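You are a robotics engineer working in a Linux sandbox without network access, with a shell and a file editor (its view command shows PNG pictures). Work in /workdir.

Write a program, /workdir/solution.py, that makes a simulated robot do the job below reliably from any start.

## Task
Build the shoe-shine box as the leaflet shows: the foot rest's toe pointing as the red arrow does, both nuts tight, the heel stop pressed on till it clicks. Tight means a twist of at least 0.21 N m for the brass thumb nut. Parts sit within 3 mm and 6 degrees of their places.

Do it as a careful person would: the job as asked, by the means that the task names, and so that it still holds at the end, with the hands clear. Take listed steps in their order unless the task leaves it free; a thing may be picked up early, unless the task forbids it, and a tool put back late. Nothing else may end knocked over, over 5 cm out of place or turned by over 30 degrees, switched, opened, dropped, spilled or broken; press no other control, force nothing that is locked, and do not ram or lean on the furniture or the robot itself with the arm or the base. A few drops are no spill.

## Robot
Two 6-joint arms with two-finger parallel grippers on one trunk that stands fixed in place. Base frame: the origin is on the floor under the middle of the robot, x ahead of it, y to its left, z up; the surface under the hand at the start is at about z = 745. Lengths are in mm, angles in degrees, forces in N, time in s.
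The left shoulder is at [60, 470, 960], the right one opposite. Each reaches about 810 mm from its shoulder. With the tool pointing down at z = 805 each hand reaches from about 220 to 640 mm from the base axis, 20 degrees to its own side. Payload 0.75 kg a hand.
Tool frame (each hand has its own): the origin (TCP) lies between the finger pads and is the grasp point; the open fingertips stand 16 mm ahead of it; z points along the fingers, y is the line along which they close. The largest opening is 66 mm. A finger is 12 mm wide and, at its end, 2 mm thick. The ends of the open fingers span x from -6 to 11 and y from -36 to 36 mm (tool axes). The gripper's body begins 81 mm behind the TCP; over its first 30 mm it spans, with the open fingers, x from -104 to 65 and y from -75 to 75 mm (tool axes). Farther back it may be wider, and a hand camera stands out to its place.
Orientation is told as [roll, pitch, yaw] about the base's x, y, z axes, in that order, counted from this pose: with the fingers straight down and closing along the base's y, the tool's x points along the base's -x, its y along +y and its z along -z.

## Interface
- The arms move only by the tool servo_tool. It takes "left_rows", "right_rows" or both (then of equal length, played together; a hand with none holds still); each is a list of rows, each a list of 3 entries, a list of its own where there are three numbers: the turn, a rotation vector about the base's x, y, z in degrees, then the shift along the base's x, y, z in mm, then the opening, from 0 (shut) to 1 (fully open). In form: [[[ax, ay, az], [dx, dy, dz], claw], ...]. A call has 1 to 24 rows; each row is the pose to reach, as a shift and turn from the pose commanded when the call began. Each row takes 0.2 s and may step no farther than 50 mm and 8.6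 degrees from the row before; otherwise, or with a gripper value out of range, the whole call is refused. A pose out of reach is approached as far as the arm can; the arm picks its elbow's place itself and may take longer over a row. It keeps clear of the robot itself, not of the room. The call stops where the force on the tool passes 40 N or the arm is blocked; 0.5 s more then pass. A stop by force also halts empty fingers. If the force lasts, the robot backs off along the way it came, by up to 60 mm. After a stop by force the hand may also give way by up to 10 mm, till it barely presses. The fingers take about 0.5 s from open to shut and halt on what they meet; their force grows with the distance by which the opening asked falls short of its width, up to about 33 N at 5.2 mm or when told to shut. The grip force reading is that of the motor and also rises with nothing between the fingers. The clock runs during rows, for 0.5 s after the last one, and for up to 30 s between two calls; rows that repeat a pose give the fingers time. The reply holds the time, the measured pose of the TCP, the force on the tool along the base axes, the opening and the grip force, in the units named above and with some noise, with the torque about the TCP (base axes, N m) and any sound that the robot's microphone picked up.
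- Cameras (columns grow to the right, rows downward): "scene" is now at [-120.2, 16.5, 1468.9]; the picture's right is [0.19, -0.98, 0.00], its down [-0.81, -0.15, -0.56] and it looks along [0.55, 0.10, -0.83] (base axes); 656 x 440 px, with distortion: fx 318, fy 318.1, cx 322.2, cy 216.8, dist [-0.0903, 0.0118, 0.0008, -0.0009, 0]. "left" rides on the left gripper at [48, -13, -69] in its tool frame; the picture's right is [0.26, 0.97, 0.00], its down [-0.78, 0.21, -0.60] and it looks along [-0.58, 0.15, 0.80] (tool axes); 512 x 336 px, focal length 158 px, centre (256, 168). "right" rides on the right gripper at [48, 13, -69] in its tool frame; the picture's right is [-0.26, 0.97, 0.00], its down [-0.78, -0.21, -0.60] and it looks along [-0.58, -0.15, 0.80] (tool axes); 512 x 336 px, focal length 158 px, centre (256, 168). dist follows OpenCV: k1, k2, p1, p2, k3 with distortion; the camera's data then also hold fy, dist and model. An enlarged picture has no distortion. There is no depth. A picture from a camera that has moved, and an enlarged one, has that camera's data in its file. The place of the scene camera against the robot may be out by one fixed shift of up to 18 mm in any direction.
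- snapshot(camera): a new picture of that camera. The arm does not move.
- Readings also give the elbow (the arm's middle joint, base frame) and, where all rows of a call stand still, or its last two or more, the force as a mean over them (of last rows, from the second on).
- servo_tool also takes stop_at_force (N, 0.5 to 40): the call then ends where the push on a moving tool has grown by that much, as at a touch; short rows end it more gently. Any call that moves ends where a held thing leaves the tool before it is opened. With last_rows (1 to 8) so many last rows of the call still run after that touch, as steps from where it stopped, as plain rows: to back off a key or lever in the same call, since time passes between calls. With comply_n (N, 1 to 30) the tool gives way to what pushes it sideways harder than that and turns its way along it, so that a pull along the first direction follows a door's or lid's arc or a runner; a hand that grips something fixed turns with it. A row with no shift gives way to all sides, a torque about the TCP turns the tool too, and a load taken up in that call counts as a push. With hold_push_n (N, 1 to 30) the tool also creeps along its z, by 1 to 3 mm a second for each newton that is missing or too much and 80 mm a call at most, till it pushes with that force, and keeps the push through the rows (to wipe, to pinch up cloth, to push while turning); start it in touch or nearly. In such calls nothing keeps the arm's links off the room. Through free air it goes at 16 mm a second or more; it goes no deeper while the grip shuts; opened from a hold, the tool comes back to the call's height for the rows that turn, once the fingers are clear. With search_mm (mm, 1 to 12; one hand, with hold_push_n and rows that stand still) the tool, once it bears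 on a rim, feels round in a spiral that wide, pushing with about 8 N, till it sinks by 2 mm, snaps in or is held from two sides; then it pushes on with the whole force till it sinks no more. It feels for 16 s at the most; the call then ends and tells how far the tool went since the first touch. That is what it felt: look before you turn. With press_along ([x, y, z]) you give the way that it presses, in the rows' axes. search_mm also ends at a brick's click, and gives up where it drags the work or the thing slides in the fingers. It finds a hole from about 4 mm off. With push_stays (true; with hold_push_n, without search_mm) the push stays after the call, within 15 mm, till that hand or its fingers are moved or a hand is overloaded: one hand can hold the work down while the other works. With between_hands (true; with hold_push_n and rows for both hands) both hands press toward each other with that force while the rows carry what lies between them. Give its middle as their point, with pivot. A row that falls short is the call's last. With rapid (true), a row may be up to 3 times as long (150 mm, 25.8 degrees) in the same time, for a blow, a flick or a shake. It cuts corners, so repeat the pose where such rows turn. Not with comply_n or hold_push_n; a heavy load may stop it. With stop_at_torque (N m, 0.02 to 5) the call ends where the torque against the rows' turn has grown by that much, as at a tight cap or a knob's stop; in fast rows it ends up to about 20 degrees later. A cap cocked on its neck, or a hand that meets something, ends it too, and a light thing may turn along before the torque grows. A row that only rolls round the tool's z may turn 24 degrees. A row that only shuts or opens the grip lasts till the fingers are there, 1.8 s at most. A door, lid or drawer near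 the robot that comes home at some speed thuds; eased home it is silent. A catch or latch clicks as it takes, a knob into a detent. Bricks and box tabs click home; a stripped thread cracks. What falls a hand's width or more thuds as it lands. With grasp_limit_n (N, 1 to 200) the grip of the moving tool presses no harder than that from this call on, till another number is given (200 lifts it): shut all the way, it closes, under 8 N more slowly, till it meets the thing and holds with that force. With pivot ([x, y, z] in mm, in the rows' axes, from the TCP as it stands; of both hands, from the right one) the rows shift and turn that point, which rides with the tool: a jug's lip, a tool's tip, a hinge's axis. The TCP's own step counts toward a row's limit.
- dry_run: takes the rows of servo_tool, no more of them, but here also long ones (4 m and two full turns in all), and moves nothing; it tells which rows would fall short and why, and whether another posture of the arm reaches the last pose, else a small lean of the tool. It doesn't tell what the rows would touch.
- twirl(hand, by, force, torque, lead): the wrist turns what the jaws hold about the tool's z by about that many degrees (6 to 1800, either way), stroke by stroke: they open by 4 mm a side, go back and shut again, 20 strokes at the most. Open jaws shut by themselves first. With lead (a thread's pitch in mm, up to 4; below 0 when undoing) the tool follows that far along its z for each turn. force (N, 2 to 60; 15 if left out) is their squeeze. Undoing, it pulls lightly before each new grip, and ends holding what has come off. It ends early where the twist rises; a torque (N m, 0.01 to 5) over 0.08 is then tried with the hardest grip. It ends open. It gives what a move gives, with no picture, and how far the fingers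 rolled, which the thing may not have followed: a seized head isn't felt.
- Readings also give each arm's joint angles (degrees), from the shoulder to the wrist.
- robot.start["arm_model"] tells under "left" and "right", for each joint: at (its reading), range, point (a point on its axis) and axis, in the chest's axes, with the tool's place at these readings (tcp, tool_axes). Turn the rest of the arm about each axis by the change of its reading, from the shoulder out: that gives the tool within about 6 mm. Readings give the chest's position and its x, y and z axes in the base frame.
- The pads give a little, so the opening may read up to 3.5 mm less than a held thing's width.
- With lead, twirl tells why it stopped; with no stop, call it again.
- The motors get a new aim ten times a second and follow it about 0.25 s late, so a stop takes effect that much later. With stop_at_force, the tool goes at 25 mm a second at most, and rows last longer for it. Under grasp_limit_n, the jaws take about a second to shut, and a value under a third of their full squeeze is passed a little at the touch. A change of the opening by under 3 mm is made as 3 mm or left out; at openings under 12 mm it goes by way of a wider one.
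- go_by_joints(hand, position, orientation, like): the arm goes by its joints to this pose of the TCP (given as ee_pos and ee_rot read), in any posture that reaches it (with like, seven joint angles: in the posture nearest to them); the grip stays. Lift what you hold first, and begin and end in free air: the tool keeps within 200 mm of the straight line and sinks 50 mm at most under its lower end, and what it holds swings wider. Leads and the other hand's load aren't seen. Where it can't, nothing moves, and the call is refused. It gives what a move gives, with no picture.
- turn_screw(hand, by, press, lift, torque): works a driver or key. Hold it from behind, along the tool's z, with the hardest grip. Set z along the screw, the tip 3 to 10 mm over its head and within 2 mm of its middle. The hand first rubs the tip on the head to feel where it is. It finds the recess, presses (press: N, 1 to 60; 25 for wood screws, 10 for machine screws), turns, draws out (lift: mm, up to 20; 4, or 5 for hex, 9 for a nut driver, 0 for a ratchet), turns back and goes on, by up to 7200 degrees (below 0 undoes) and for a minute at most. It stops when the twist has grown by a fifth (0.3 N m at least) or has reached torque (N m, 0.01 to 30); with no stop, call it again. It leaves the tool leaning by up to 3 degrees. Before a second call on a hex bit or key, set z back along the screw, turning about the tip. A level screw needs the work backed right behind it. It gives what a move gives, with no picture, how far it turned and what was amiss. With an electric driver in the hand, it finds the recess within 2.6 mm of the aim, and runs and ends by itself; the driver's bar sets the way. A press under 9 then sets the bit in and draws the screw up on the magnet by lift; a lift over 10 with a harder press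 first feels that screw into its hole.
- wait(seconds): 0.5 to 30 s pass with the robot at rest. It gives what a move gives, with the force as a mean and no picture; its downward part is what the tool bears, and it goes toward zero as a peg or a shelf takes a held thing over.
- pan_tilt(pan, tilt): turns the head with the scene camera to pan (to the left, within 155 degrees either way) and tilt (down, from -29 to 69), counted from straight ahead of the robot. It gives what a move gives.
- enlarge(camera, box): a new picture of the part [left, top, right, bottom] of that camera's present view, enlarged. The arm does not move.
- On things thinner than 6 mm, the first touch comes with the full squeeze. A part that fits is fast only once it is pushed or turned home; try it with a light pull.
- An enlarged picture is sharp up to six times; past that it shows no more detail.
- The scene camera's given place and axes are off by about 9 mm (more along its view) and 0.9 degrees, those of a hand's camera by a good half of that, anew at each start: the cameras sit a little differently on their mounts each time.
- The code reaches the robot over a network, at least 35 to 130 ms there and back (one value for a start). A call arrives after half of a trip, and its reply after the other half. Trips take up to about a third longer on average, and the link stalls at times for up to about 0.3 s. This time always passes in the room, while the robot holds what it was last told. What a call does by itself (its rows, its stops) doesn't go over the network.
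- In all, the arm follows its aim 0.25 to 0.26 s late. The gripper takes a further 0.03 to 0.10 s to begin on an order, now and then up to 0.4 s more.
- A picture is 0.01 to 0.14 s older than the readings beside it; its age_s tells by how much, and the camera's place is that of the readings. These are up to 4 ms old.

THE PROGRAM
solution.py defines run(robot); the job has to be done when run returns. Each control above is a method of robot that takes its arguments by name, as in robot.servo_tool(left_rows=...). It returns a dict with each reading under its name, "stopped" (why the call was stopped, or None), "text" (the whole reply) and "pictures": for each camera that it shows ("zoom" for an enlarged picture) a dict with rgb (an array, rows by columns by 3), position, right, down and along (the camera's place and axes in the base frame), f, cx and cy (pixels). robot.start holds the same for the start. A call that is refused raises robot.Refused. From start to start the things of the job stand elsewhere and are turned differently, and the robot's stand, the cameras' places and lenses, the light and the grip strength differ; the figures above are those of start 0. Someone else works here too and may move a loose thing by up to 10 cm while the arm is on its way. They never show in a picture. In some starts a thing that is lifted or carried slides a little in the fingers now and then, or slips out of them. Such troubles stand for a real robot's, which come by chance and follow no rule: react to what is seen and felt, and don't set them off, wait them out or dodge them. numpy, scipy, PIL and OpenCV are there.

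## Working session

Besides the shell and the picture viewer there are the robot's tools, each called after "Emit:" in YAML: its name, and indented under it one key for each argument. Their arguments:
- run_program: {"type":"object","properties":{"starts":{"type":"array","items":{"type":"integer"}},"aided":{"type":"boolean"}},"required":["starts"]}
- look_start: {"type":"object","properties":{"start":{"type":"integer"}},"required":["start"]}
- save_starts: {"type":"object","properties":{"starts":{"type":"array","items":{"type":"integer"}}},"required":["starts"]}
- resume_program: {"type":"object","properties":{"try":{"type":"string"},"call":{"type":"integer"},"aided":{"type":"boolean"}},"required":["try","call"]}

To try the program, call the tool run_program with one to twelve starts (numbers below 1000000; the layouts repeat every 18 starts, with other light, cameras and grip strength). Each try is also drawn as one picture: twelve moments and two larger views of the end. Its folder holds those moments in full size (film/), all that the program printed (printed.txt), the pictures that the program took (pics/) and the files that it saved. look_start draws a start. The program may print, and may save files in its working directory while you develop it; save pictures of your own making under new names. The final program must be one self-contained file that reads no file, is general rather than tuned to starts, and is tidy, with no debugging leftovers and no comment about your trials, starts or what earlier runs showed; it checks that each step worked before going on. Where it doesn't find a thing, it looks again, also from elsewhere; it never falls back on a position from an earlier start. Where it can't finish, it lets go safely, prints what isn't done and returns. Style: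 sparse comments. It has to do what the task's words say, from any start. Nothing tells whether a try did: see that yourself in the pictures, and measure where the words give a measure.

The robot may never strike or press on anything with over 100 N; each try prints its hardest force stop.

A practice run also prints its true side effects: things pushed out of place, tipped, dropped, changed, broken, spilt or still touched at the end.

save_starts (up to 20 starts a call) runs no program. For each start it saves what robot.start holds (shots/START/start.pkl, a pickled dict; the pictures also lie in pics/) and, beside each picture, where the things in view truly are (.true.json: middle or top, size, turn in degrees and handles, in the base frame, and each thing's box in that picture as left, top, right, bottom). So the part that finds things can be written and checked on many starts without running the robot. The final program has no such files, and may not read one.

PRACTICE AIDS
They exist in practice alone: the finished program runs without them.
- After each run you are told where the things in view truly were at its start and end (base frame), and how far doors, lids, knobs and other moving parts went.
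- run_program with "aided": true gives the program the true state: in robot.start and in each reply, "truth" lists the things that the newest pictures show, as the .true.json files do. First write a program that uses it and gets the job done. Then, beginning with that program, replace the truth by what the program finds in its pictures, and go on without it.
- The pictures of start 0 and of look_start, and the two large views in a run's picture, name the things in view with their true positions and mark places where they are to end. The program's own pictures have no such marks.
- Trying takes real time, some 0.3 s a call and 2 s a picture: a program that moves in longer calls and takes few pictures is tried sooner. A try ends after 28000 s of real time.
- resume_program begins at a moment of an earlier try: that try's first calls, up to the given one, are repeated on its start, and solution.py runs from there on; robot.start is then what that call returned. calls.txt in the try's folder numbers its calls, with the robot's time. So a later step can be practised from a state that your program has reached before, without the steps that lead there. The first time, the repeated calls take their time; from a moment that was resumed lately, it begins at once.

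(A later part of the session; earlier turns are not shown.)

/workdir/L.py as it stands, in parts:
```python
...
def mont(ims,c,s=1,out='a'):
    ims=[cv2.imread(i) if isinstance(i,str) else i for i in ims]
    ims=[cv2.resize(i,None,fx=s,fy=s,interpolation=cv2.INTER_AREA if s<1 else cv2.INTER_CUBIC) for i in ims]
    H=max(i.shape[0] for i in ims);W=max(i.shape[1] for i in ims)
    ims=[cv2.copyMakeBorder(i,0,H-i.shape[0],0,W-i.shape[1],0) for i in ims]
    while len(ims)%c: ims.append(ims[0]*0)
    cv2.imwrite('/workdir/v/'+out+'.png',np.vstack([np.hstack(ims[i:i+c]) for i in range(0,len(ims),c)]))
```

```bash
cd /workdir; cat src/g_sight.py
```

```text
# ---------------------------------------------------------------- knowing where things are

OFFSET_SPREAD = np.array([0.9, 0.5, 0.7, 2.3, 1.6, 2.2]) * DEG
TOOL_SPREAD = spread(1.5, 0.4)


def around(point, radius, height=0.0):
    return np.asarray(point) + np.array([(a * radius, b * radius, z) for a, b in CORNERS for z in (0, height)])


def outline(thing, margin=0.0):
    return apply(thing.world, box(*zip(thing.model.low - margin, thing.model.high + margin), 0)[0])


def shift_between(A, B, model):
    return norm(apply(A, model.body) - apply(B, model.body), axis=1).max()


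class Bench(Rig):
    """The robot with its knowledge of the table."""

    def __init__(self, robot):
        super().__init__(robot)
        self.floor, self.leaflet, self.rack = (Frame(EYE, kind=k) for k in ("floor", "leaflet", "rack"))
        self.things, self.lost, self.table = [], [], None

    def present(self):
        return [t for t in self.things if not set(t.chain()) & set(self.lost)]

    def obstacles(self, arm):
        other = self.other(arm)
        return [t for t in self.present() if t is not arm.held] + [Frame(M, model=m) for m, M in other.shape(other.q, other.width)]

    def travel(self, arm, M):
        goal = arm.ik(M, True)
        self.follow(arm, None if goal is None else arm.route(goal, self.obstacles(arm)))
        arm.bias = EYE
        arm.read(self.reply)

    def park(self, arm):
        M = pose((200, 700 * arm.side, 1060), rot_z(59 * DEG * arm.side) @ DOWN)
        if norm(arm.tool.world[:3, 3] - M[:3, 3]) > 60:
            self.travel(arm, M)

    def sweep_both(self, x, y, z, yaw):
        goals = [arm.ik(pose((x, y * arm.side, z), rot_z(yaw * DEG * arm.side) @ DOWN)) for arm in self.arms]
        n = max(len(arm.sweep(arm.q, q)) for arm, q in zip(self.arms, goals))
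        starts = [arm.reading for arm in self.arms]
        self.send({arm: arm.aims(np.linspace(arm.q, q, n + 1)[1:]) for arm, q in zip(self.arms, goals)})
        for arm, start in zip(self.arms, starts):
            arm.learn(start)

    @staticmethod
    def overlook(arm, point, distance, pitch, swing=0, roll=0, off=17):
        """A tool pose whose camera sees the point from this far, `pitch` degrees off the plumb."""
        R = rot_z(np.arctan2(*(point - arm.shoulder)[1::-1]) + swing * DEG) @ rot_y(-pitch * DEG) @ DOWN @ rot_z(roll * DEG) @ rot_y(off * DEG)
        return pose(point - R @ (arm.mount[:3, 3] + distance * rot_y(-off * DEG)[:, 2]), R)

    def viewpoints(self, arm, point, distance, lowest):
        """Free poses above `lowest` that show the point, the steepest first."""
        obstacles = self.obstacles(arm)
        for pitch, farther in itertools.product(range(10, 75, 10), (1, 1.25)):
            M = self.overlook(arm, point, distance * farther, pitch)
            q = arm.ik(M)
            if q is not None and M[2, 3] > lowest and q[2] > 22 * DEG and arm.clearance(q, 66, obstacles) > 25:
                yield M

    def calibrate_mounts(self):
        """Places each hand camera against its own fingers."""
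        self.sweep_both(280, 520, 1020, -20)
        cameras, pairs = {arm: Frame(arm.mount, arm.tool) for arm in self.arms}, {arm: [] for arm in self.arms}
        for opening in (26, 46, 66):
            for arm in self.arms:
                arm.opening = opening
            self.send({arm: [arm.aim] * 3 for arm in self.arms})
            for arm in self.arms:
                picture = self.enlarge(arm.name, np.array([[96, 90], [416, 300]]), HAND_SIZE)
                pairs[arm].append((View(picture, cameras[arm]), Frame(EYE, arm.tool, fingers(arm.width, FINGER))))
        for arm, camera in cameras.items():
            fit(pairs[arm], {camera: spread(3.5, 0.6)}, reach=50, rounds=(14,))
            fit(pairs[arm], {camera: spread(2, 0.3)}, reach=14)
            arm.mount = camera.local

    def table_view(self):
        boxes = [box(x, y, (TABLE_Z, 830), 0)[0] for x in ((230, 540), (500, 860)) for y in ((-600, -170), (-200, 250), (220, 680))]
        return self.scene_view(mosaic([self.scene_picture(b) for b in boxes]))

    def first_survey(self):
        self.sweep_both(200, 700, 1060, 59)
        self.robot.pan_tilt(pan=0, tilt=48)
        self.lens = self.robot.snapshot(camera="scene")["pictures"]["scene"]
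        axes = Rotation.from_matrix(np.c_[self.lens["right"], self.lens["down"], self.lens["along"]]).as_matrix()
        self.head.local = pose(self.lens["position"], axes)
        view, floor, leaflet, rack = self.table_view(), self.floor, self.leaflet, self.rack
        view.cloth = self.cloth = cloth_hue(view)
        floor.local = next(Survey(view).poses(floor, [], 1), None)
        if floor.local is None:
            raise Setback("the floor of the box is not in sight")
        fit([(view, floor)], {self.head: spread((9, 9, 14), 0.7), floor: loose(floor, 6, 4)}, [], 25, (8, 5, 4))
        floor.local = floor.local @ HALF_TURNS[arrow_end(floor, [view])]
        survey = Survey(view)
        leaflet.local = survey.leaflet()
        fit([(view, leaflet)], {leaflet: loose(leaflet, 12, 1.5)}, [], 30, (6,))
        self.things = [floor, leaflet, rack] + [Frame(flat(x, 0, 6, np.pi / 2), rack, kind=kind) for x, kind in RACK_SLOTS]
        self.lost = locate([rack], self.things, [survey])
        known = self.present()
        fit([(view, t) for t in known], {self.head: spread(3, 0.3), **{t: loose(t, 2, 1) for t in known if not t.parent}}, known)
        parts = [Frame(EYE, kind=kind) for kind, count in KIT.items() for _ in range(count)]
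        self.things += parts
        self.table = survey.table
        self.lost = locate(self.lost + parts, self.things, [Survey(view, self.table)])

    def floor_sightings(self, arm):
        """Views of the floor from unlike postures, each with the joint readings."""
        centre, sightings = apply(self.floor.world, (0, 0, 18)), []
        for swing, roll, pitch in ((0, 0, 35), (-25, 60, 50), (25, 130, 25), (0, 0, 60), (25, -60, 45), (-25, -130, 30)):
            for more, distance in itertools.product((0, 8, -8, 16, 24), (340, 300, 400)):
                M = self.overlook(arm, centre, distance, pitch + more, swing, roll)
                q = arm.ik(M)
                if q is not None and arm.strain(q) < 2.5 and M[2, 3] > 950 and arm.clearance(q, 66, self.obstacles(arm), None, 60) > 55:
                    self.follow(arm, arm.sweep(arm.q, q))
                    view = self.hand_view(arm, around(centre, 180))
                    view.frame.parent = view.blockers[0].parent = Frame(arm.tool.world)
                    sightings.append((arm, arm.reading, view))
                    break
        self.follow(arm, arm.sweep(arm.q, arm.ik(pose((200, 700 * arm.side, 1060), rot_z(59 * DEG * arm.side) @ DOWN))))
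        arm.cloth = np.median([cloth_hue(view) for _, _, view in sightings], axis=0)
        return sightings

    def calibrate_joints(self):
        """Finds the joint offsets with which both arms see the floor in one place, and moves the survey there."""
        floor, things = self.floor, self.present()
        sightings = [s for arm in self.arms for s in self.floor_sightings(arm)]
        for doubt, reach in ((1, 45), (0.3, 16), (0.1, None)):
            seen = []
            for arm, reading, view in sightings:
                tool, J = view.frame.parent, arm.jacobian(reading) * OFFSET_SPREAD
                tool.local, view.cloth = arm.fk(reading + arm.offsets), arm.cloth
                cov = doubt ** 2 * (J @ J.T + np.diag(spread(6, 0.5) ** 2)) + np.diag(TOOL_SPREAD ** 2)
                if fit([(view, floor)], {tool: cov}, things, reach, (8, 5))[0][0].share() > 0.4:
                    seen.append((arm, reading, tool.local))
            if min(sum(s[0] is arm for s in seen) for arm in self.arms) < 2:
                raise Setback("the hand cameras don't find the floor of the box")

            def misses(x):
                offsets = {arm: x[6 * k:6 * k + 6] * OFFSET_SPREAD for k, arm in enumerate(self.arms)}
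                G = floor.world @ flat(10 * x[12], 10 * x[13], 0, x[14] * DEG) @ inv(floor.world)
                r = [untwist(inv(arm.fk(reading + offsets[arm])) @ G @ M) / spread(0.9, 0.25) for arm, reading, M in seen]
                return np.concatenate([x] + [v / (1 + v @ v / 25) ** 0.25 for v in r]), offsets, G

            _, offsets, G = misses(least_squares(lambda x: misses(x)[0], np.zeros(15)).x)
            for frame in [self.head] + [t for t in self.things if not t.parent]:
                frame.local = G @ frame.local
            self.table = (self.table @ G[:2, :2].T + G[:2, 3]).astype(np.float32)
            for arm in self.arms:
                arm.offsets = offsets[arm]
                arm.read(self.reply)

    def prepare(self):
        for arm in self.arms:
            self.reset(arm, arm.q)
        self.calibrate_mounts()
        self.first_survey()
        self.calibrate_joints()

    def sight(self, arm, views, subjects, free, reach=None):
        """Fits the free frames and the arm's tool to the subjects in the views; returns how well each subject fits."""
        things = self.present()
        subjects = [t for t in things if set(subjects) & set(t.chain())]
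        arm.tool.local = arm.fk(arm.q)
        free = {arm.tool: TOOL_SPREAD, **free, **{v.frame.chain()[-1]: spread(1, 0.15) for v in views if v.frame.parent is not arm.tool}}
        edges, _ = fit([(v, t) for v in views for t in subjects], free, things, reach)
        arm.bias = inv(arm.fk(arm.q)) @ arm.tool.local
        return {t: sum(e.support() for e in edges if e.thing is t) / max(sum(e.count for e in edges if e.thing is t), 12) for t in subjects}

    def turn_post(self, post, view):
        """Gives the post the quarter turn at which its grooves are seen."""
        start, trials = post.local, []
        for turn in QUARTER_TURNS:
            post.local = start @ turn
            edges = Edges(view, post, self.present(), 4, 3000)
            trials.append((edges.support(2) - 0.4 * edges.count, post.local))
        post.local = max(trials, key=lambda t: t[0])[1]

    def inspect(self, arm, thing):
        """Refits a resting thing from the hand camera; tells whether it is still about where it was."""
        base, before = thing.parent or thing, thing.world
        view = self.hand_view(arm, outline(thing, 14))
        distance = norm(view.frame.world[:3, 3] - apply(before, thing.model.centre))
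        score = judge(base, self.present(), [view], int(min(9 * view.f / distance, 45)))
        if thing.kind == "post":
            self.turn_post(thing, view)
            score = judge(thing, self.present(), [view], 10)
        if score < 0.5:
            view = self.hand_view(arm, around(before[:3, 3], 130 + base.model.radius, 60))
            self.lost = self.lost + locate([base], self.present(), [Survey(view, self.table)])
            return False
        free = {base: loose(base, 3, 3, *leeway(base))}
        if thing is not base:
            free[thing] = spread((6, 0.4, 0.1), (1.5, 0.1, 0.4))
        self.sight(arm, [view], [base], free)
        return shift_between(before, thing.world, thing.model) < 9
```

```bash
cd /workdir; cat src/h_work.py
```

```text
# ---------------------------------------------------------------- handling

IN_HAND = spread((1.5, 0.5, 1.5), (1, 2, 1))


def about(thing, point, sigmas):
    """Covariance, in a held thing's axes, of a doubt that is given in the tool's axes at a point of the tool."""
    M = inv(thing.local)
    R, c = M[:3, :3], apply(M, point)
    J = np.block([[R, np.cross(np.eye(3), c) @ R], [np.zeros((3, 3)), R]])
    return J @ np.diag(sigmas ** 2) @ J.T


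class Shop(Bench):

    def look_pose(self, arm, G):
        """A pose over a grasp from which the camera sees past the fingers."""
        obstacles = self.obstacles(arm)
        for more, ease in itertools.product((0, 20, 45, 80), (0, 0.25, 0.5)):
            R = rotmat(ease * unit(np.cross(G[:3, 2], -UP)) * acos(-G[2, 2])) @ G[:3, :3]
            M = pose(apply(G, PAD) - R @ (24, 0, 62) + more * UP, R)
            q = arm.ik(M, True)
            if q is not None and arm.clearance(q, arm.opening, obstacles, None, 13) > 12:
                return M
        return raised(G, 110)

    def approach(self, arm, thing, grasp):
        """Brings the open fingers round the thing; False if a close look shows that it lies otherwise."""
        arm.opening = min(grasp.width + SPARE, 66)
        self.travel(arm, self.look_pose(arm, thing.world @ grasp.pose))
        return self.inspect(arm, thing)

    def pick(self, arm, thing, grasp):
        G = thing.world @ grasp.pose
        above = [arm.ik(backed(G, d) @ inv(arm.bias), True) for d in (45, 30, 16)]
        if any(q is None for q in above):
            raise Setback("the %s is out of reach" % thing.kind)
        self.follow(arm, arm.sweep(arm.q, above[0], 20) + above[1:])
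        self.settle(arm, backed(G, 16), within=2.5)
        self.straight(arm, G, 6)
        self.settle(arm, G, within=2)
        self.grip(arm, 0)
        if not grasp.width - 5 < arm.width < grasp.width + 4:
            raise Setback("the fingers missed the %s" % thing.kind)
        self.relax(arm)
        self.hold(arm, thing, grasp)
        height = {"end wall": 30, "side wall": 30, "divider": 30}.get(thing.kind, 20)
        self.follow(arm, [arm.ik(raised(arm.fk(arm.q), h), True) for h in np.r_[1, 4:height:6, height]], False)
        self.check_hold(arm)

    def hold(self, arm, thing, grasp):
        """The fingers square and centre what they take."""
        thing.attach(arm.tool)
        arm.held, arm.held_width = thing, arm.width
        if grasp.fine:
            miss = untwist(pose(-PAD) @ thing.local @ grasp.pose @ pose(PAD)) * [1, 0, 1, 0, 1, 0]
            thing.local = pose(PAD) @ twist(miss) @ pose(-PAD) @ inv(grasp.pose)

    def check_hold(self, arm):
        thing = arm.held
        if arm.width < arm.held_width - 3.5 - 0.25 * (arm.held_width - 3.5):
            raise Setback("the %s slipped out" % thing.kind)
        view, before = self.hand_view(arm, outline(thing, 8)), thing.local
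        for scale, reach in ((1, 12), (3, 36), (6, 60)):
            thing.local = before
            edges, _ = fit([(view, thing)], {thing: about(thing, PAD, IN_HAND * [scale, 1, scale, 1, scale, 1])}, self.present(), reach)
            if edges[0].share() > 0.5:
                return
        thing.local = before

    def let_go(self, arm, parent=None):
        thing = arm.held
        self.relax(arm)
        thing.attach(parent)
        arm.held = None
        self.grip(arm, arm.held_width + SPARE)
        M = arm.fk(arm.q)
        self.follow(arm, [q for q in (arm.ik(backed(M, d), True) for d in (1, 8, 18, 30, 45)) if q is not None])

    def put(self, arm, M):
        """Sets the held thing down at this pose."""
        thing = arm.held
        self.travel(arm, raised(M, 14) @ inv(thing.local))
        self.check_hold(arm)
        self.straight(arm, raised(M, 5) @ inv(thing.local), 6)
        self.straight(arm, raised(M, -5) @ inv(thing.local), 2.5, False)
        self.let_go(arm)
        thing.local = rest_on(thing.kind, levelled(thing.world[:3, :3]), *apply(thing.world, thing.model.centre)[:2])

    def stand_by(self, arm):
        """Sets the idle hand where its camera sees the box from the side."""
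        self.travel(arm, self.overlook(arm, apply(self.floor.world, (0, 0, 110)), 470, 62, -14 * arm.side, 0, 2))
        self.relax(arm)

    def work_views(self, arm, thing, M):
        """Pictures from all three cameras of where a part meets its mates."""
        model, things = thing.model, self.present()
        zone = np.vstack([apply(M, box(*zip(model.low - 22, np.minimum(model.high, (999, 999, 40)) + 12), 0)[0]), around(M[:3, 3], 60, -30)])
        views = [self.hand_view(arm, np.vstack([zone, outline(thing, 5)])), self.hand_view(self.other(arm), zone),
                 self.scene_view(self.scene_picture(zone), Frame(self.head.world))]
        still = [t for t in family(self.floor, things) if t is not thing]
        for view, frame in ((views[1], self.other(arm).tool), (views[2], views[2].frame)):
            fit([(view, t) for t in still], {frame: spread(2, 0.25)}, things, 24, (5,))
        return views

    def align(self, arm, goal):
        """Looks at the held part and the box together; returns how high the part's higher end is above its goal."""
        thing, floor = arm.held, self.floor
        views = self.work_views(arm, thing, floor.world @ goal)
        self.sight(arm, views, [thing, floor], {thing: about(thing, PAD, IN_HAND), floor: loose(floor, 2, 0.7, 0.05, 0.02)}, 16)
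        return self.height(thing, goal)

    def height(self, thing, goal):
        return apply(inv(self.floor.world @ goal) @ thing.world, thing.model.body * [1, 1, 0])[:, 2].max()

    def above(self, arm, M, heights, shift=(0, 0, 0)):
        """Tool poses that hold the part at these heights over its place."""
        return [self.floor.world @ pose(shift + h * UP) @ M @ inv(arm.held.local) for h in heights]

    def thread_in(self, arm, M, gate):
        """Lowers the held part past the height where it meets its mates."""
        shift = np.zeros(3)
        for attempt in range(8):
            self.shake(arm, self.above(arm, M, gate + np.r_[6, 4, 2, np.linspace(1, -6, 16), [-6] * 5], shift), 1 + 0.15 * attempt)
            if self.align(arm, raised(M, gate)) < -2:
                return
            shift[:2] = np.clip(shift[:2] - 0.5 * ((inv(self.floor.world) @ arm.held.world) - M)[:2, 3], -2, 2)
            self.straight(arm, raised(arm.tool.world, 10), 4, False)
            self.align(arm, raised(M, gate))
        raise Setback("the %s doesn't go in" % arm.held.kind)

    def insert(self, arm, step, M):
        thing, floor = arm.held, self.floor
        self.travel(arm, self.above(arm, M, [step.gates[0] + HOVER], step.aside)[0])
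        self.check_hold(arm)
        self.align(arm, raised(M, step.gates[0]))
        self.straight(arm, self.above(arm, M, [step.gates[0] + 7])[0], 3)
        self.checkpoint()
        if thing.kind == "nut":
            return self.tighten(arm, M)
        if thing.kind == "heel stop":
            return self.press_heel(arm, M)
        for gate in step.gates:
            if self.height(thing, M) > gate + 12:
                self.straight(arm, self.above(arm, M, [gate + 7])[0], 4, False)
            self.thread_in(arm, M, gate)
        self.straight(arm, self.above(arm, M, [-3])[0], 4, False)
        for attempt in range(4):
            if self.align(arm, M) < 1.5:
                break
            self.shake(arm, self.above(arm, M, np.r_[np.linspace(max(self.height(thing, M) - 4, -3), -3 - attempt, 10), [-3 - attempt] * 6]))
        self.let_go(arm, floor)
        self.verify(arm, thing, M)

    def tighten(self, arm, M):
        raise Setback("nut")

    def press_heel(self, arm, M):
        raise Setback("heel")

    def checkpoint(self):
        pass

    def verify(self, arm, thing, M):
        floor = self.floor
        views = self.work_views(arm, thing, floor.world @ M)
        shares = self.sight(arm, views, [floor], {thing: spread(1.5, 2), floor: loose(floor, 2, 0.7, 0.05, 0.02)}, 14)

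    def carry(self, poses, holds):
        """Both hands lift the floor by its rods and take it through the poses."""
        floor = self.floor
        for arm, hold in zip(self.arms, holds):
            arm.opening = 26
            self.travel(arm, self.look_pose(arm, rod_grasp(arm, floor.world, *hold)))
            view = self.hand_view(arm, around(apply(floor.world, (90 * hold[0], 0, 18)), 90, 110))
            self.sight(arm, [view], [floor], {floor: loose(floor, 2, 0.7, 0.05, 0.02)}, 16)
            G = rod_grasp(arm, floor.world, *hold)
            self.follow(arm, arm.line(arm.tool.world, backed(G, 35)) + arm.line(backed(G, 35), G, 8))
            self.settle(arm, G, within=2)
        for arm in self.arms:
            arm.opening = 0
        self.send({arm: [arm.aim] * 3 for arm in self.arms})
        if not all(1.5 < arm.width < 9 for arm in self.arms):
            raise Setback("the fingers missed a rod")
        poses = [floor.world] + poses[1:]
        way = [raised(poses[0], h) for h in (1, 5, 10, 15)]
        for A, B in zip(poses, poses[1:]):
            n = int(shift_between(A, B, floor.model) / 14) + 1
            way += [raised(blend(A, B, (k + 1) / n), 15) for k in range(n)]
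        way += [raised(poses[-1], h) for h in (15, 11, 8, 5, 2, -1)]
        paths = [[arm.ik(rod_grasp(arm, M, *hold) @ inv(arm.bias), True) for M in way] for arm, hold in zip(self.arms, holds)]
        self.send({arm: arm.aims(path[:4]) for arm, path in zip(self.arms, paths)})
        self.send({arm: arm.aims(path[4:]) for arm, path in zip(self.arms, paths)})
        floor.local = poses[-1]
        for arm in self.arms:
            arm.opening = 26
        self.send({arm: [arm.aim_for(arm.q, 0)] * 3 for arm in self.arms})
        self.send({arm: arm.aims([arm.ik(backed(arm.fk(arm.q), d), True) for d in (1, 10, 25, 40, 55)]) for arm in self.arms})
        for arm, hold in zip(self.arms, holds):
            view = self.hand_view(arm, around(apply(floor.world, (60 * hold[0], 0, 18)), 110, 110))
            self.sight(arm, [view], [floor], {floor: loose(floor, 5, 2, 0.05, 0.02)}, 25)

    def bring_floor(self, worker):
        legs, in_way = floor_move(self.arms, worker, self.floor, self.present())
        for poses, holds in legs:
            self.carry(poses, holds)
        self.stand_by(self.other(worker))

    def place_one(self, arm, open_steps):
        floor, kind = self.floor, open_steps[0].kind
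        for _ in range(8):
            things = self.present()
            parts = [t for t in things if t.kind == kind and t.parent is not floor]
            options = [(m, t) for t in parts for m in [direct_move([arm], t, floor.world, open_steps, things)] if m]
            move, thing = min(options, key=lambda o: o[0].cost, default=(None, parts[0]))
            staged = None
            if move is None or move.cost > 1.5:
                staged = staged_move([arm], thing, floor.world, open_steps, things, self.table)
            if staged and (move is None or staged.cost + 0.3 < move.cost):
                if self.approach(arm, thing, staged.grasp):
                    self.pick(arm, thing, staged.grasp)
                    self.put(arm, staged.target)
            elif self.approach(arm, thing, move.grasp):
                self.pick(arm, thing, move.grasp)
                self.insert(arm, *move.target)
                return move.target[0]
        raise Setback("no way")

    def build(self):
        if not self.things:
            self.prepare()
            self.checkpoint()
        for k, group in enumerate(steps()):
            arm = self.arms[k > 3]
            for_now = [s for s in group if not any(t.parent is self.floor and t.kind == s.kind and norm(t.local[:3, 3] - s.poses[0][:3, 3]) < 20 for t in self.things)]
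            if k in (0, 4) and for_now and self.site is not arm:
                self.bring_floor(arm)
                self.site = arm
                self.checkpoint()
            while for_now:
                step = self.place_one(arm, for_now)
                for_now = [s for s in for_now if s is not step]
                self.checkpoint()

    site = None


def run(robot):
    Shop(robot).build()
```

```bash
cd /workdir; ls runs/ | tail -20; ls runs/015_start2 runs/015_start2/ck; ls x; cat L.py; cat x/dd.py x/mv.py x/dv2.py; cat t19.py
```

```text
006_start7
006_start8
006_start9
007_start12
007_start13
007_start14
007_start15
007_start16
007_start17
008_start0
008_start1
009_start1
010_start1
011_start0
012_start0
012_start4
013_start0
014_start0
015_start0
015_start2
runs/015_start2:
calls.txt
ck
dump
film
film.png
log.txt
moves.pkl
ov
pics
printed.txt
replies.txt
solution.py

runs/015_start2/ck:
126.pkl
144.pkl
158.pkl
194.pkl
208.pkl
250.pkl
309.pkl
323.pkl
50.pkl
68.pkl
88.pkl
armdata.pkl
cams.pkl
col.pkl
col2.pkl
core0.py
dd.py
dv.py
dv2.py
e1.py
kin.py
mounts.pkl
mv.py
plot.py
pm.py
rect.py
tail.py
world.py
worlds.pkl
import pickle,glob,cv2,numpy as np,os
def load(run):
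    d='/workdir/runs/'+run
    L=pickle.load(open(d+'/log.pkl','rb'));fs=[f for f in sorted(glob.glob(d+'/pics/*.png'),key=lambda f:int(os.path.basename(f).split('_')[0])) if '/000_' not in f]
    assert len(fs)==len(L),(len(fs),len(L))
    for l,f in zip(L,fs): l['f']=f
    return L
def mont(ims,c,s=1,out='a'):
    ims=[cv2.imread(i) if isinstance(i,str) else i for i in ims]
    ims=[cv2.resize(i,None,fx=s,fy=s,interpolation=cv2.INTER_AREA if s<1 else cv2.INTER_CUBIC) for i in ims]
    H=max(i.shape[0] for i in ims);W=max(i.shape[1] for i in ims)
    ims=[cv2.copyMakeBorder(i,0,H-i.shape[0],0,W-i.shape[1],0) for i in ims]
    while len(ims)%c: ims.append(ims[0]*0)
    cv2.imwrite('/workdir/v/'+out+'.png',np.vstack([np.hstack(ims[i:i+c]) for i in range(0,len(ims),c)]))
exec(open('/workdir/x/dv2.py').read())
_t=open('/workdir/x/tail.py').read();exec(_t[_t.index('def load_state'):_t.index('def _checkpoint')])
def dump(run,n): return load_state('/workdir/runs/%s/dump/%03d.pkl'%(run,n))
def dumps(run): return [int(f[-7:-4]) for f in sorted(glob.glob('/workdir/runs/%s/dump/*.pkl'%run))]
def viewsof(pairs): return list(dict.fromkeys(v for v,_ in pairs))
def facing(v,W,p):
    "vertical plane through p (in frame W) facing the camera"
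    P=apply(W,p);d=v.frame.world[:3,3]-P;d[2]=0;d=unit(d);return pose(P,np.c_[np.cross(UP,d),UP,d])
exec(open('/workdir/x/dv2.py').read())
def moves(run,h='left'):
    out=[]
    with open('/workdir/runs/%s/moves.pkl'%run,'rb') as f:
        while True:
            try: d=pickle.load(f)
            except EOFError: break
            if h in d: out.append(d[h])
    return out
import sys,json,time,pickle,os;sys.path.insert(0,'/workdir')
import glob
for _f in sorted(glob.glob('/workdir/src/*.py')): exec(compile(open(_f).read(),_f,'exec'))
from L import load,mont
np.set_printoptions(precision=2,suppress=True,linewidth=170)
U6=np.array([1,1,1,DEG,DEG,DEG])
RUNS=['006_start%d'%s for s in range(12)]+['007_start%d'%s for s in range(12,18)]
MOUNTS=pickle.load(open('/workdir/x/mounts.pkl','rb'))
def truth(s): return json.load(open('/workdir/shots/%d/pics/000_scene.true.json'%s))['things']
def picof(l): return {**l['pic'],'rgb':cv2.imread(l['f'])[:,:,::-1]}
def camof(l):
    p=l['pic'];R=np.c_[p['right'],p['down'],p['along']];u,_,v=np.linalg.svd(R);return pose(p['position'],u@v)
def tcp(l,h): return pose(l['read'][h+'_ee_pos'],Rotation.from_euler('xyz',l['read'][h+'_ee_rot'],degrees=True).as_matrix()@DOWN)
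def draw(v,es,s=1):
    o=cv2.resize((255*(np.clip(v.rgb[:,:,::-1],0,255)/255)**.75).astype('u1'),None,fx=s,fy=s,interpolation=cv2.INTER_CUBIC)
    for e in es:
        if e.view is v and e.count:
            g=(e.weight*np.exp(-.5*(e.offset/1.3)**2)).max(1)
            for u,k in zip(e.uv,g): cv2.circle(o,tuple(np.round(((u+.5)*s-.5)*16).astype(int)),8,(0,255,0) if k>.3 else (0,0,255),-1,cv2.LINE_8,4)
    return o
def rect(v,M,x,y,s=4,grid=10):
    X,Y=np.meshgrid(np.arange(x[0],x[1],1/s),np.arange(y[1],y[0],-1/s))
    o=(255*(np.clip(v.colours(v.pixels(apply(M,np.stack([X,Y,X*0],-1))))[:,:,::-1],0,255)/255.)**.7).astype('u1').copy()
    for g in range(-1000,1000,grid):
        if x[0]<=g<x[1]: u=int(round((g-x[0])*s));o[::3,u]=(255,255,0);cv2.putText(o,str(g),(u+1,10),0,.33,(255,255,255))
        if y[0]<g<=y[1]: w=int(round((y[1]-g)*s));o[w,::3]=(255,255,0);cv2.putText(o,str(g),(1,w-1),0,.33,(255,255,255))
    return o
KIND={'floor':'floor','post':'post','side':'side wall','tall end':'end wall','divider':'divider','rail':'rail','bridge':'bridge','pillar':'pillar','rest':'foot rest','nut':'nut','heel':'heel stop'}
def kindof(n): return [v for k,v in KIND.items() if k in n][0]
def truthposes(s):
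    out=[]
    for t in truth(s):
        k=kindof(t['name'])
        if t['tilt']>20: continue
        M=flat(*t['centre'][:2],t['foot_top_z'][0],t['yaw']*DEG)@flat(-2.5*(k=='foot rest'),0);out.append((k,M))
    d=[M for k,M in out if k=='divider'][0];w=[M for k,M in out if 'wall' in k];u=unit(np.mean([M[:3,3] for M in w],0)-d[:3,3])
    out.append(('rack',flat(*(d[:2,3]+94*u[:2]),745,np.arctan2(u[1],u[0]))));return out
def scene(s):
    C,T=pickle.load(open('/workdir/x/cams.pkl','rb'))[s];v=View(mosaic([picof(l) for l in load(RUNS[s]) if l['tag']=='tile']),Frame(C))
    T=[(k,Frame(M,model=MODELS[k])) for k,M in T];return v,T
def owners(solids,step=1.0):
    out=[];base=0
    for points,_ in solids:
        hull=ConvexHull(points);_,first,face=np.unique(hull.equations.round(4)+0.0,axis=0,return_index=True,return_inverse=True);face=face.ravel()
        for i,j in zip(*np.nonzero(face[:,None]<face[hull.neighbors])):
            ia,ib=np.delete(hull.simplices[i],j);n=int(np.ceil(norm(points[ib]-points[ia])/step))
            out+= [(base+ia,base+ib,(k+.5)/n) for k in range(n)]
        base+=len(points)
    return np.array(out)
def tune(f,d,sets,its=(8,6,5,4,4),sig=2.,least=.25):
    """sets: (views, frames with this model, other things, free)"""
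    keys=list(d)
    for R in its:
        S=f(**d);m=Model(*S);ow=owners(S);ia,ib,fr=ow[:,0].astype(int),ow[:,1].astype(int),ow[:,2:];dP=[]
        for k in keys: c=(np.vstack([p for p,_ in f(**{**d,k:d[k]+.01})])-m.corners)/.01;dP.append(c[ia]*(1-fr)+c[ib]*fr)
        Hs=np.eye(len(keys))/sig**2;g=np.zeros(len(keys));keep=[];alles=[]
        for views,Fs,others,free in sets:
            for F in Fs: F.model=m
            Js=[];es=[];frames=list(free)
            for v in views:
                for F in Fs+[o for o in others if any(fr_ in v.frame.chain() for fr_ in frames)]:
                    e=Edges(v,F,Fs+others,R if F in Fs else 4,most=500)
                    if not e.count or e.share(R/2)<least: continue
                    M=inv(v.frame.world)@F.world;p=e.p;pull=np.c_[e.across,-(e.across*p[:,:2]).sum(1)/p[:,2]]*(v.f/p[:,2:])@M[:3,:3]
                    Js.append(np.c_[e.jacobian(frames),np.array([(pull*x[e.index]).sum(1)*(F in Fs) for x in dP]).T]);es.append(e)
            if not es: continue
            n=6*len(frames);s=np.r_[np.concatenate(list(free.values()))+1e-6,np.full(len(keys),sig)];info=np.diag(1/s**2)
            x,H,_=settle(np.vstack(Js),np.vstack([e.offset for e in es]),np.vstack([e.weight for e in es]),info,0*s,0*s,[R/2,R/2,R/3,R/4,R/4])
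            Sx=inv(inv(H)[n:,n:]);Hs+=Sx-info[n:,n:];g+=Sx@x[n:];keep.append((frames,x,H,n));alles+=[e for e in es if e.thing in Fs]
        dx=np.linalg.solve(Hs,g)
        for frames,x,H,n in keep:
            for F,vv in zip(frames,(x[:n]-np.linalg.solve(H[:n,:n],H[:n,n:]@(dx-x[n:]))).reshape(-1,6)): F.local=F.local@twist(vv)
        for k,x in zip(keys,dx): d[k]+=x
    print(', '.join('%s=%.2f(%.2f)'%(k,d[k],e) for k,e in zip(keys,np.sqrt(np.diag(inv(Hs))))),'share %.2f'%np.mean([e.share() for e in alles]));return alles
def handviews(s,cloth=True):
    _,extra,hv=pickle.load(open('/workdir/x/col2.pkl','rb'));L=load(RUNS[s]);out=[]
    for h in('left','right'):
        for i,M in hv[s,h][1]:
            tool=Frame(M);out.append(View(picof(L[i]),Frame(MOUNTS[RUNS[s],h],tool),hv[s,h][0] if cloth else None,[Frame(np.eye(4),tool,fingers(66,ROBOT))]))
    return out,[(k,Frame(M,model=MODELS[k])) for k,M in extra[s]]
exec(open('x/dv2.py').read())
W=pickle.load(open('x/worlds.pkl','rb'));arms=[Arm('left'),Arm('right')]
def tl(M): return acos(-M[2,2])/DEG
for s in map(int,sys.argv[1:]):
    t0=time.time();T=[Frame(M,kind=k) for k,M in W[s][0]];table=W[s][1];o=str(s);ST=steps()
    rack=[t for t in T if t.kind=='rack'][0];floor=[t for t in T if t.kind=='floor'][0];T+=[Frame(flat(x,0,6,np.pi/2),rack,kind=kk) for x,kk in RACK_SLOTS]
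    for gi,g in enumerate(ST):
        if gi in(0,4):
            r=floor_move(arms,arms[gi>0],floor,T)
            if r is None: o+=' NO FLOOR MOVE';break
            legs,way=r;poses=[M for l in legs for M in l[0]];F=poses[-1];o+=' F(%d,%d,%d)%s'%(*F[:2,3],yaw_of(F)/DEG,[[h[1] for h in l[1]] for l in legs])
            for t in way:
                m=staged_move(arms,t,F,[g for g in ST if g[0].kind==t.kind][0] if (t.kind=='post')==(gi==0) else [g for g in ST if g[0].kind==t.kind][0],T,table,poses[::2]) if (t.kind=='post')==(gi==0) else staged_move(arms,t,flat(302,-95,745,yaw_of(F)),[g for g in ST if g[0].kind==t.kind][0],T,table,poses[::2]+[flat(302,-95,745,np.pi/2)])
                if m: o+=' c:%s(%d,%d)'%(t.kind[:3],*m.target[:2,3]);t.local=m.target
                else: o+=' c:%s FAIL'%t.kind
            floor.local=F;o+=' |'
        g=list(g);n=0
        while g:
            cand=[t for t in T if t.kind==g[0].kind and t.parent is not floor]
            d=[(direct_move(arms,t,F,g,T),t) for t in cand];good=[x for x in d if x[0]]
            m,t=min(good,key=lambda x:x[0].cost) if good else (None,cand[0])
            if (m is None or m.cost>1.5) and n<5:
                for t in ([t] if m else cand):
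                    st=staged_move(arms,t,F,g,T,table)
                    if st: break
                if st and (m is None or st.cost+.3<m.cost):
                    o+=' [%s%s %.1f t%d (%d,%d)%s]'%(t.kind[:2],st.arm.name[0].upper(),st.cost,tl(t.world@st.grasp.pose),*st.target[:2,3],'' if st.target[2,2]>.9 else 'lie');t.local=st.target;n+=1;continue
            if m is None: o+=' %s FAIL'%t.kind;step=g[0];M=step.poses[0]
            else:
                step,M=m.target
                if m.cost>.6 or m.arm is not arms[gi>3]: o+=' %s%s%.1f/%d'%(t.kind[:2],m.arm.name[0].upper(),m.cost,tl(F@M@m.grasp.pose))
            t.parent,t.local=floor,M;g=[x for x in g if x is not step]
    print(o,'%.0fs'%(time.time()-t0),flush=True)
```

View /workdir/start0/pics/000_scene.png

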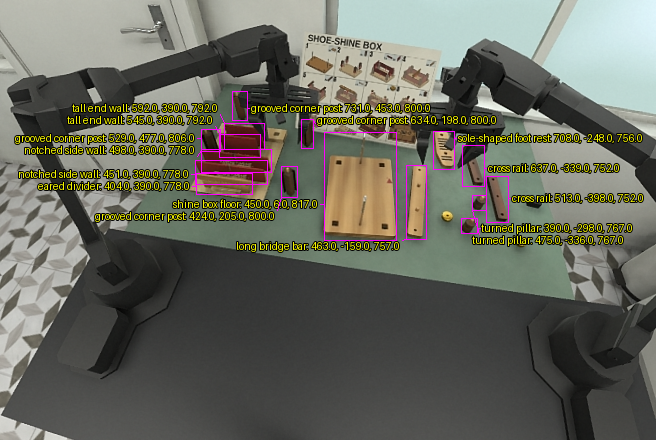

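```bash
cd /workdir; grep -n "" runs/015_start2/log.txt | sed -n '/insert L side/,$p' | cut -c1-220 | head -70; tail -5 runs/015_start2/replies.txt | cut -c1-900
```

```text
354: 317  insert L side wall (0.0 -73.5 18.0 y180.0 t0.0) t462 c53
355: 319   fit#198 side:0.81/191 | side[0.3 -0.0 0.2 -0.1 -0.1 0.2]
356: 322   fit#199 floo:0.77/184 post:0.70/226 post:0.56/92 post:0.82/119 | T[1.3 -1.4 -1.7 -0.1 -0.2 -0.1]
357: 322   fit#200 floo:0.20/329 post:0.62/260 post:0.69/322 | T[0.5 -1.6 3.8 -0.2 -0.2 -0.4]
358: 322   fit#201 floo:0.46/691 side:0.70/557 post:0.63/306 post:0.64/336 post:0.72/462 post:0.42/42 | T[0.4 -0.7 3.6 -0.4 0.0 -0.2] side[-2.6 -0.1 -2.6 -0.0 1.6 -0.0] floo[0.1 -0.2 0.0 0.0 0.0 -0.0]
359: 322     off [-1.5 0.7 4.8 -0.5 1.5 0.3]
360: 323     mv miss [-0.12  1.02 -0.23] [-0.06 -0.2   0.07] F [-1.6  2.8 -1. ] w 4.9
361: 323   CK
362: 323   thread_in L (0.0 -73.5 18.0 y180.0 t0.0) 84 t470 c54
363: 327    fit#202 floo:0.76/185 post:0.68/231 post:0.78/83 post:0.76/117 | T[1.4 -1.4 -2.0 -0.1 -0.2 -0.1]
364: 327    fit#203 floo:0.19/329 post:0.29/39 post:0.65/251 post:0.68/302 | T[-0.6 -0.7 3.6 -0.2 -0.0 -0.3]
365: 327    fit#204 floo:0.46/683 side:0.72/678 post:0.59/333 post:0.68/318 post:0.68/461 post:0.43/32 | T[0.6 -0.7 2.7 -0.4 0.0 -0.1] side[1.0 -0.5 0.0 -0.4 -1.6 -0.1] floo[0.2 -0.2 0.0 0.0 -0.0 -0.0]
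366: 327      off [-0.3 -1.2 -2.6 -0.5 -1.3 -0.2]
367: 328      mv miss [ 0.57 -0.46  1.38] [-0.02 -0.04  0.24] F [ 0.1 -0.5 -1.6] w 4.9
368: 331    fit#205 floo:0.77/186 post:0.69/230 post:0.67/103 post:0.78/122 | T[1.4 -0.9 -2.3 -0.1 -0.2 -0.2]
369: 331    fit#206 floo:0.20/325 post:0.28/34 post:0.71/274 post:0.71/314 | T[-0.4 -0.7 3.7 -0.2 -0.0 -0.3]
370: 331    fit#207 floo:0.46/676 side:0.72/533 post:0.60/345 post:0.70/381 post:0.73/462 post:0.52/42 | T[0.2 -1.0 2.9 -0.4 0.0 -0.1] side[-0.0 0.2 0.3 0.1 0.1 0.0] floo[0.1 -0.1 0.0 0.0 0.0 -0.0]
371: 331      off [-1.0 -1.5 8.9 -0.5 -1.2 0.1]
372: 335    fit#208 floo:0.76/186 post:0.71/231 post:0.69/72 post:0.75/108 | T[2.2 -1.0 -1.1 -0.1 -0.2 -0.0]
373: 335    fit#209 floo:0.22/333 post:0.66/249 post:0.69/302 | T[1.1 -2.3 4.3 -0.3 -0.1 -0.2]
374: 335    fit#210 floo:0.47/698 side:0.70/546 post:0.67/270 post:0.67/339 post:0.68/449 post:0.51/40 | T[0.3 -0.8 2.7 -0.3 0.1 -0.0] side[-1.8 -0.0 -0.7 -0.0 2.3 0.2] floo[-0.0 -0.2 0.0 0.0 -0.0 -0.0]
375: 335      off [-4.1 0.4 -3.6 0.0 2.7 0.2]
376: 336      mv miss [ 0.28 -0.43  0.22] [0.1  0.01 0.05] F [ 0.3 -0.8 -3.2] w 4.9
377: 339    fit#211 floo:0.76/185 post:0.67/231 post:0.67/109 post:0.83/121 | T[1.7 -0.5 -1.6 -0.1 -0.2 -0.1]
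378: 339    fit#212 floo:0.20/331 post:0.69/272 post:0.73/304 | T[0.3 -0.9 3.7 -0.2 -0.1 -0.3]
379: 339    fit#213 floo:0.45/688 side:0.71/563 post:0.63/281 post:0.68/374 post:0.74/456 post:0.44/47 | T[0.4 -1.1 2.5 -0.3 -0.0 -0.1] side[-0.1 -0.0 -0.0 -0.1 0.1 -0.0] floo[0.1 -0.0 0.0 0.0 0.0 -0.0]
380: 339      off [-4.6 0.3 6.8 -0.1 2.8 0.3]
381: 343    fit#214 floo:0.77/186 post:0.68/231 post:0.71/87 post:0.71/121 | T[1.9 -0.5 -1.6 -0.1 -0.2 -0.1]
382: 343    fit#215 floo:0.19/333 post:0.26/40 post:0.62/242 post:0.69/302 | T[-0.7 -0.3 3.3 -0.2 -0.0 -0.3]
383: 343    fit#216 floo:0.45/686 side:0.69/708 post:0.56/372 post:0.64/333 post:0.69/465 | T[0.2 -1.2 3.0 -0.3 0.1 -0.1] side[-1.0 0.3 -0.2 0.2 1.4 -0.1] floo[0.3 -0.1 0.0 0.0 0.0 0.0]
384: 343      off [-1.2 -0.0 -3.9 0.0 1.7 -0.1]
385: 344      mv miss [ 0.27 -0.56  0.61] [ 0.11  0.04 -0.02] F [-0.1 -0.4 -2.1] w 4.9
386: 347    fit#217 floo:0.78/186 post:0.68/231 post:0.68/101 post:0.82/121 | T[1.8 -0.4 -1.9 -0.1 -0.2 -0.2]
387: 347    fit#218 floo:0.19/328 post:0.25/37 post:0.69/261 post:0.73/312 | T[-0.6 -0.6 3.4 -0.2 0.0 -0.3]
388: 347    fit#219 floo:0.45/676 side:0.70/575 post:0.58/369 post:0.69/356 post:0.74/472 post:0.47/35 | T[-0.5 -1.1 2.8 -0.4 0.1 -0.1] side[0.1 0.0 0.2 0.1 0.2 0.1] floo[-0.0 -0.1 0.0 0.0 0.0 0.0]
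389: 347      off [-2.4 -0.5 7.1 0.1 1.8 -0.1]
390: 351    fit#220 floo:0.77/186 post:0.68/230 post:0.69/74 post:0.73/121 | T[2.1 -0.6 -1.9 -0.1 -0.2 -0.1]
391: 351    fit#221 floo:0.18/330 post:0.17/36 post:0.63/228 post:0.69/316 | T[-0.7 -0.8 2.7 -0.2 0.0 -0.4]
392: 351    fit#222 floo:0.45/670 side:0.70/540 post:0.54/402 post:0.64/311 post:0.69/464 | T[0.0 -1.3 2.7 -0.4 -0.0 -0.1] side[1.7 -0.2 0.4 -0.2 -2.7 -0.0] floo[0.1 -0.1 0.0 0.0 0.0 -0.0]
393: 351      off [2.6 0.5 -4.1 -0.3 -2.3 0.2]
394: 352      mv miss [ 0.56 -0.81  0.38] [-0.06 -0.04 -0.  ] F [ 0.7 -0.5 -2.9] w 4.9
395: 355    fit#223 floo:0.77/185 post:0.69/231 post:0.64/109 post:0.78/123 | T[2.0 -0.3 -2.1 -0.1 -0.2 -0.1]
396: 355    fit#224 floo:0.19/326 post:0.26/43 post:0.71/260 post:0.73/316 | T[-0.1 -0.3 3.5 -0.2 -0.0 -0.4]
397: 355    fit#225 floo:0.45/673 side:0.69/550 post:0.53/427 post:0.68/369 post:0.72/473 | T[-0.2 -1.4 2.6 -0.4 0.0 -0.1] side[-0.1 -0.1 -0.0 -0.1 0.1 0.1] floo[-0.0 0.1 0.0 0.0 0.0 -0.0]
398: 355      off [1.4 0.1 6.4 -0.4 -2.2 0.2]
399: 359    fit#226 floo:0.75/186 post:0.70/231 post:0.70/84 post:0.70/125 | T[2.2 -0.5 -1.4 -0.1 -0.2 -0.0]
400: 359    fit#227 floo:0.20/334 post:0.66/236 post:0.71/300 | T[0.3 -1.3 4.4 -0.3 -0.1 -0.3]
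401: 359    fit#228 floo:0.46/690 side:0.70/542 post:0.57/356 post:0.66/338 post:0.69/474 | T[0.1 -1.1 2.6 -0.3 0.0 0.0] side[-0.7 0.0 -0.3 0.0 0.7 -0.1] floo[0.1 -0.1 0.0 0.0 0.0 -0.0]
402: 359      off [-0.7 0.2 -3.0 0.1 0.9 0.2]
403: 360      mv miss [ 0.48 -0.88  1.38] [-0.02 -0.04  0.27] F [ 1.1 -0.1 -3.1] w 4.9
404: 363    fit#229 floo:0.78/186 post:0.69/231 post:0.67/119 post:0.82/121 | T[1.7 -0.3 -2.2 -0.1 -0.2 -0.1]
405: 363    fit#230 floo:0.19/329 post:0.70/251 post:0.74/319 | T[-0.6 -0.3 4.0 -0.2 0.0 -0.3]
406: 363    fit#231 floo:0.45/680 side:0.69/557 post:0.58/374 post:0.69/385 post:0.74/463 post:0.43/35 | T[0.1 -1.3 2.8 -0.4 -0.0 0.0] side[0.2 0.0 0.3 -0.0 0.0 0.0] floo[0.0 0.1 0.0 0.0 0.0 -0.0]
407: 363      off [-1.4 -0.1 8.5 -0.0 0.9 0.6]
408: 367    fit#232 floo:0.77/186 post:0.69/230 post:0.76/91 post:0.77/119 | T[2.1 -0.4 -2.3 -0.1 -0.2 -0.1]
409: 367    fit#233 floo:0.20/332 post:0.27/43 post:0.65/249 post:0.68/303 | T[0.2 -0.1 3.9 -0.2 -0.0 -0.3]
410: 367    fit#234 floo:0.45/685 side:0.70/541 post:0.58/357 post:0.69/328 post:0.69/460 | T[0.4 -1.2 2.7 -0.4 -0.0 0.0] side[-1.9 -0.1 -0.7 -0.1 2.2 0.1] floo[0.1 0.1 0.0 0.0 0.0 -0.0]
411: 367      off [-3.4 -0.8 -3.4 -0.1 2.8 0.2]
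412: 368      mv miss [ 0.96 -0.9   0.71] [ 0.07 -0.08  0.11] F [ 0.5  0.3 -2.6] w 4.9
413: 371    fit#235 floo:0.77/185 post:0.69/231 post:0.63/105 post:0.81/124 | T[2.1 -0.3 -2.5 -0.1 -0.2 -0.1]
414: 371    fit#236 floo:0.19/328 post:0.28/43 post:0.68/276 post:0.75/317 | T[0.2 -0.3 4.1 -0.2 -0.0 -0.3]
415: 371    fit#237 floo:0.45/674 side:0.68/555 post:0.57/356 post:0.68/375 post:0.75/457 post:0.49/38 | T[-0.4 -1.3 2.7 -0.4 0.0 -0.0] side[0.1 0.1 0.2 0.0 0.2 -0.1] floo[-0.1 0.0 0.0 0.0 0.0 -0.0]
416: 371      off [-5.0 -1.5 7.6 -0.2 2.8 0.3]
417: 375    fit#238 floo:0.76/186 post:0.67/230 post:0.78/97 post:0.75/124 | T[2.1 -0.1 -2.2 -0.0 -0.2 -0.1]
418: 375    fit#239 floo:0.19/330 post:0.27/41 post:0.61/233 post:0.70/311 | T[-1.0 -0.9 3.6 -0.2 0.1 -0.2]
419: 375    fit#240 floo:0.45/662 side:0.73/534 post:0.52/421 post:0.68/326 post:0.69/484 | T[-0.1 -1.2 2.5 -0.4 0.0 0.0] side[2.1 -0.1 0.6 0.0 -3.2 -0.0] floo[-0.0 -0.1 0.0 0.0 0.0 0.0]
420: 375      off [4.8 -0.6 -3.6 -0.1 -3.2 0.1]
421: 376      mv miss [ 0.28 -0.5   0.88] [-0.06 -0.    0.06] F [-0.1 -1.  -2.8] w 4.9
422: 379    fit#241 floo:0.76/185 post:0.68/231 post:0.69/96 post:0.79/124 | T[1.8 -0.1 -2.4 -0.0 -0.2 -0.1]
423: 379    fit#242 floo:0.19/327 post:0.25/44 post:0.68/264 post:0.73/315 | T[-0.8 -0.7 3.7 -0.2 0.0 -0.3]
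chest axes: [[1.0, 0.0, 0.0], [0.0, 1.0, 0.0], [0.0, 0.0, 1.0]]
head pan, tilt: [0.1, 48.0]
385 enlarge {'camera': 'left', 'box': [109, 0, 512, 264]} 1.27 times; it has an f, cx and cy of its own
386 enlarge {'camera': 'right', 'box': [221, 0, 354, 87]} 3.85 times; it has an f, cx and cy of its own
387 enlarge {'camera': 'scene', 'box': [232, 257, 347, 334]} 5.60 times; it has an f, cx and cy of its own
```

```bash
cd /workdir; ls runs/015_start2/ov | tail -12; ls v | head -50; ls pics | head
```

```text
243_1.jpg
243_2.jpg
244_0.jpg
245_0.jpg
246_0.jpg
246_1.jpg
246_2.jpg
247_0.jpg
248_0.jpg
249_0.jpg
249_1.jpg
249_2.jpg
015_start0.png
015_start2.png
a.png
b.png
c.png
g0.png
g1.png
g2.png
```

```bash
cd /workdir; python3 -c "
from L import *
mont(['runs/015_start2/ov/213_%d.jpg'%k for k in range(3)]+['runs/015_start2/ov/210_%d.jpg'%k for k in range(3)],3,1.0)"
```

```text
(no output)
```

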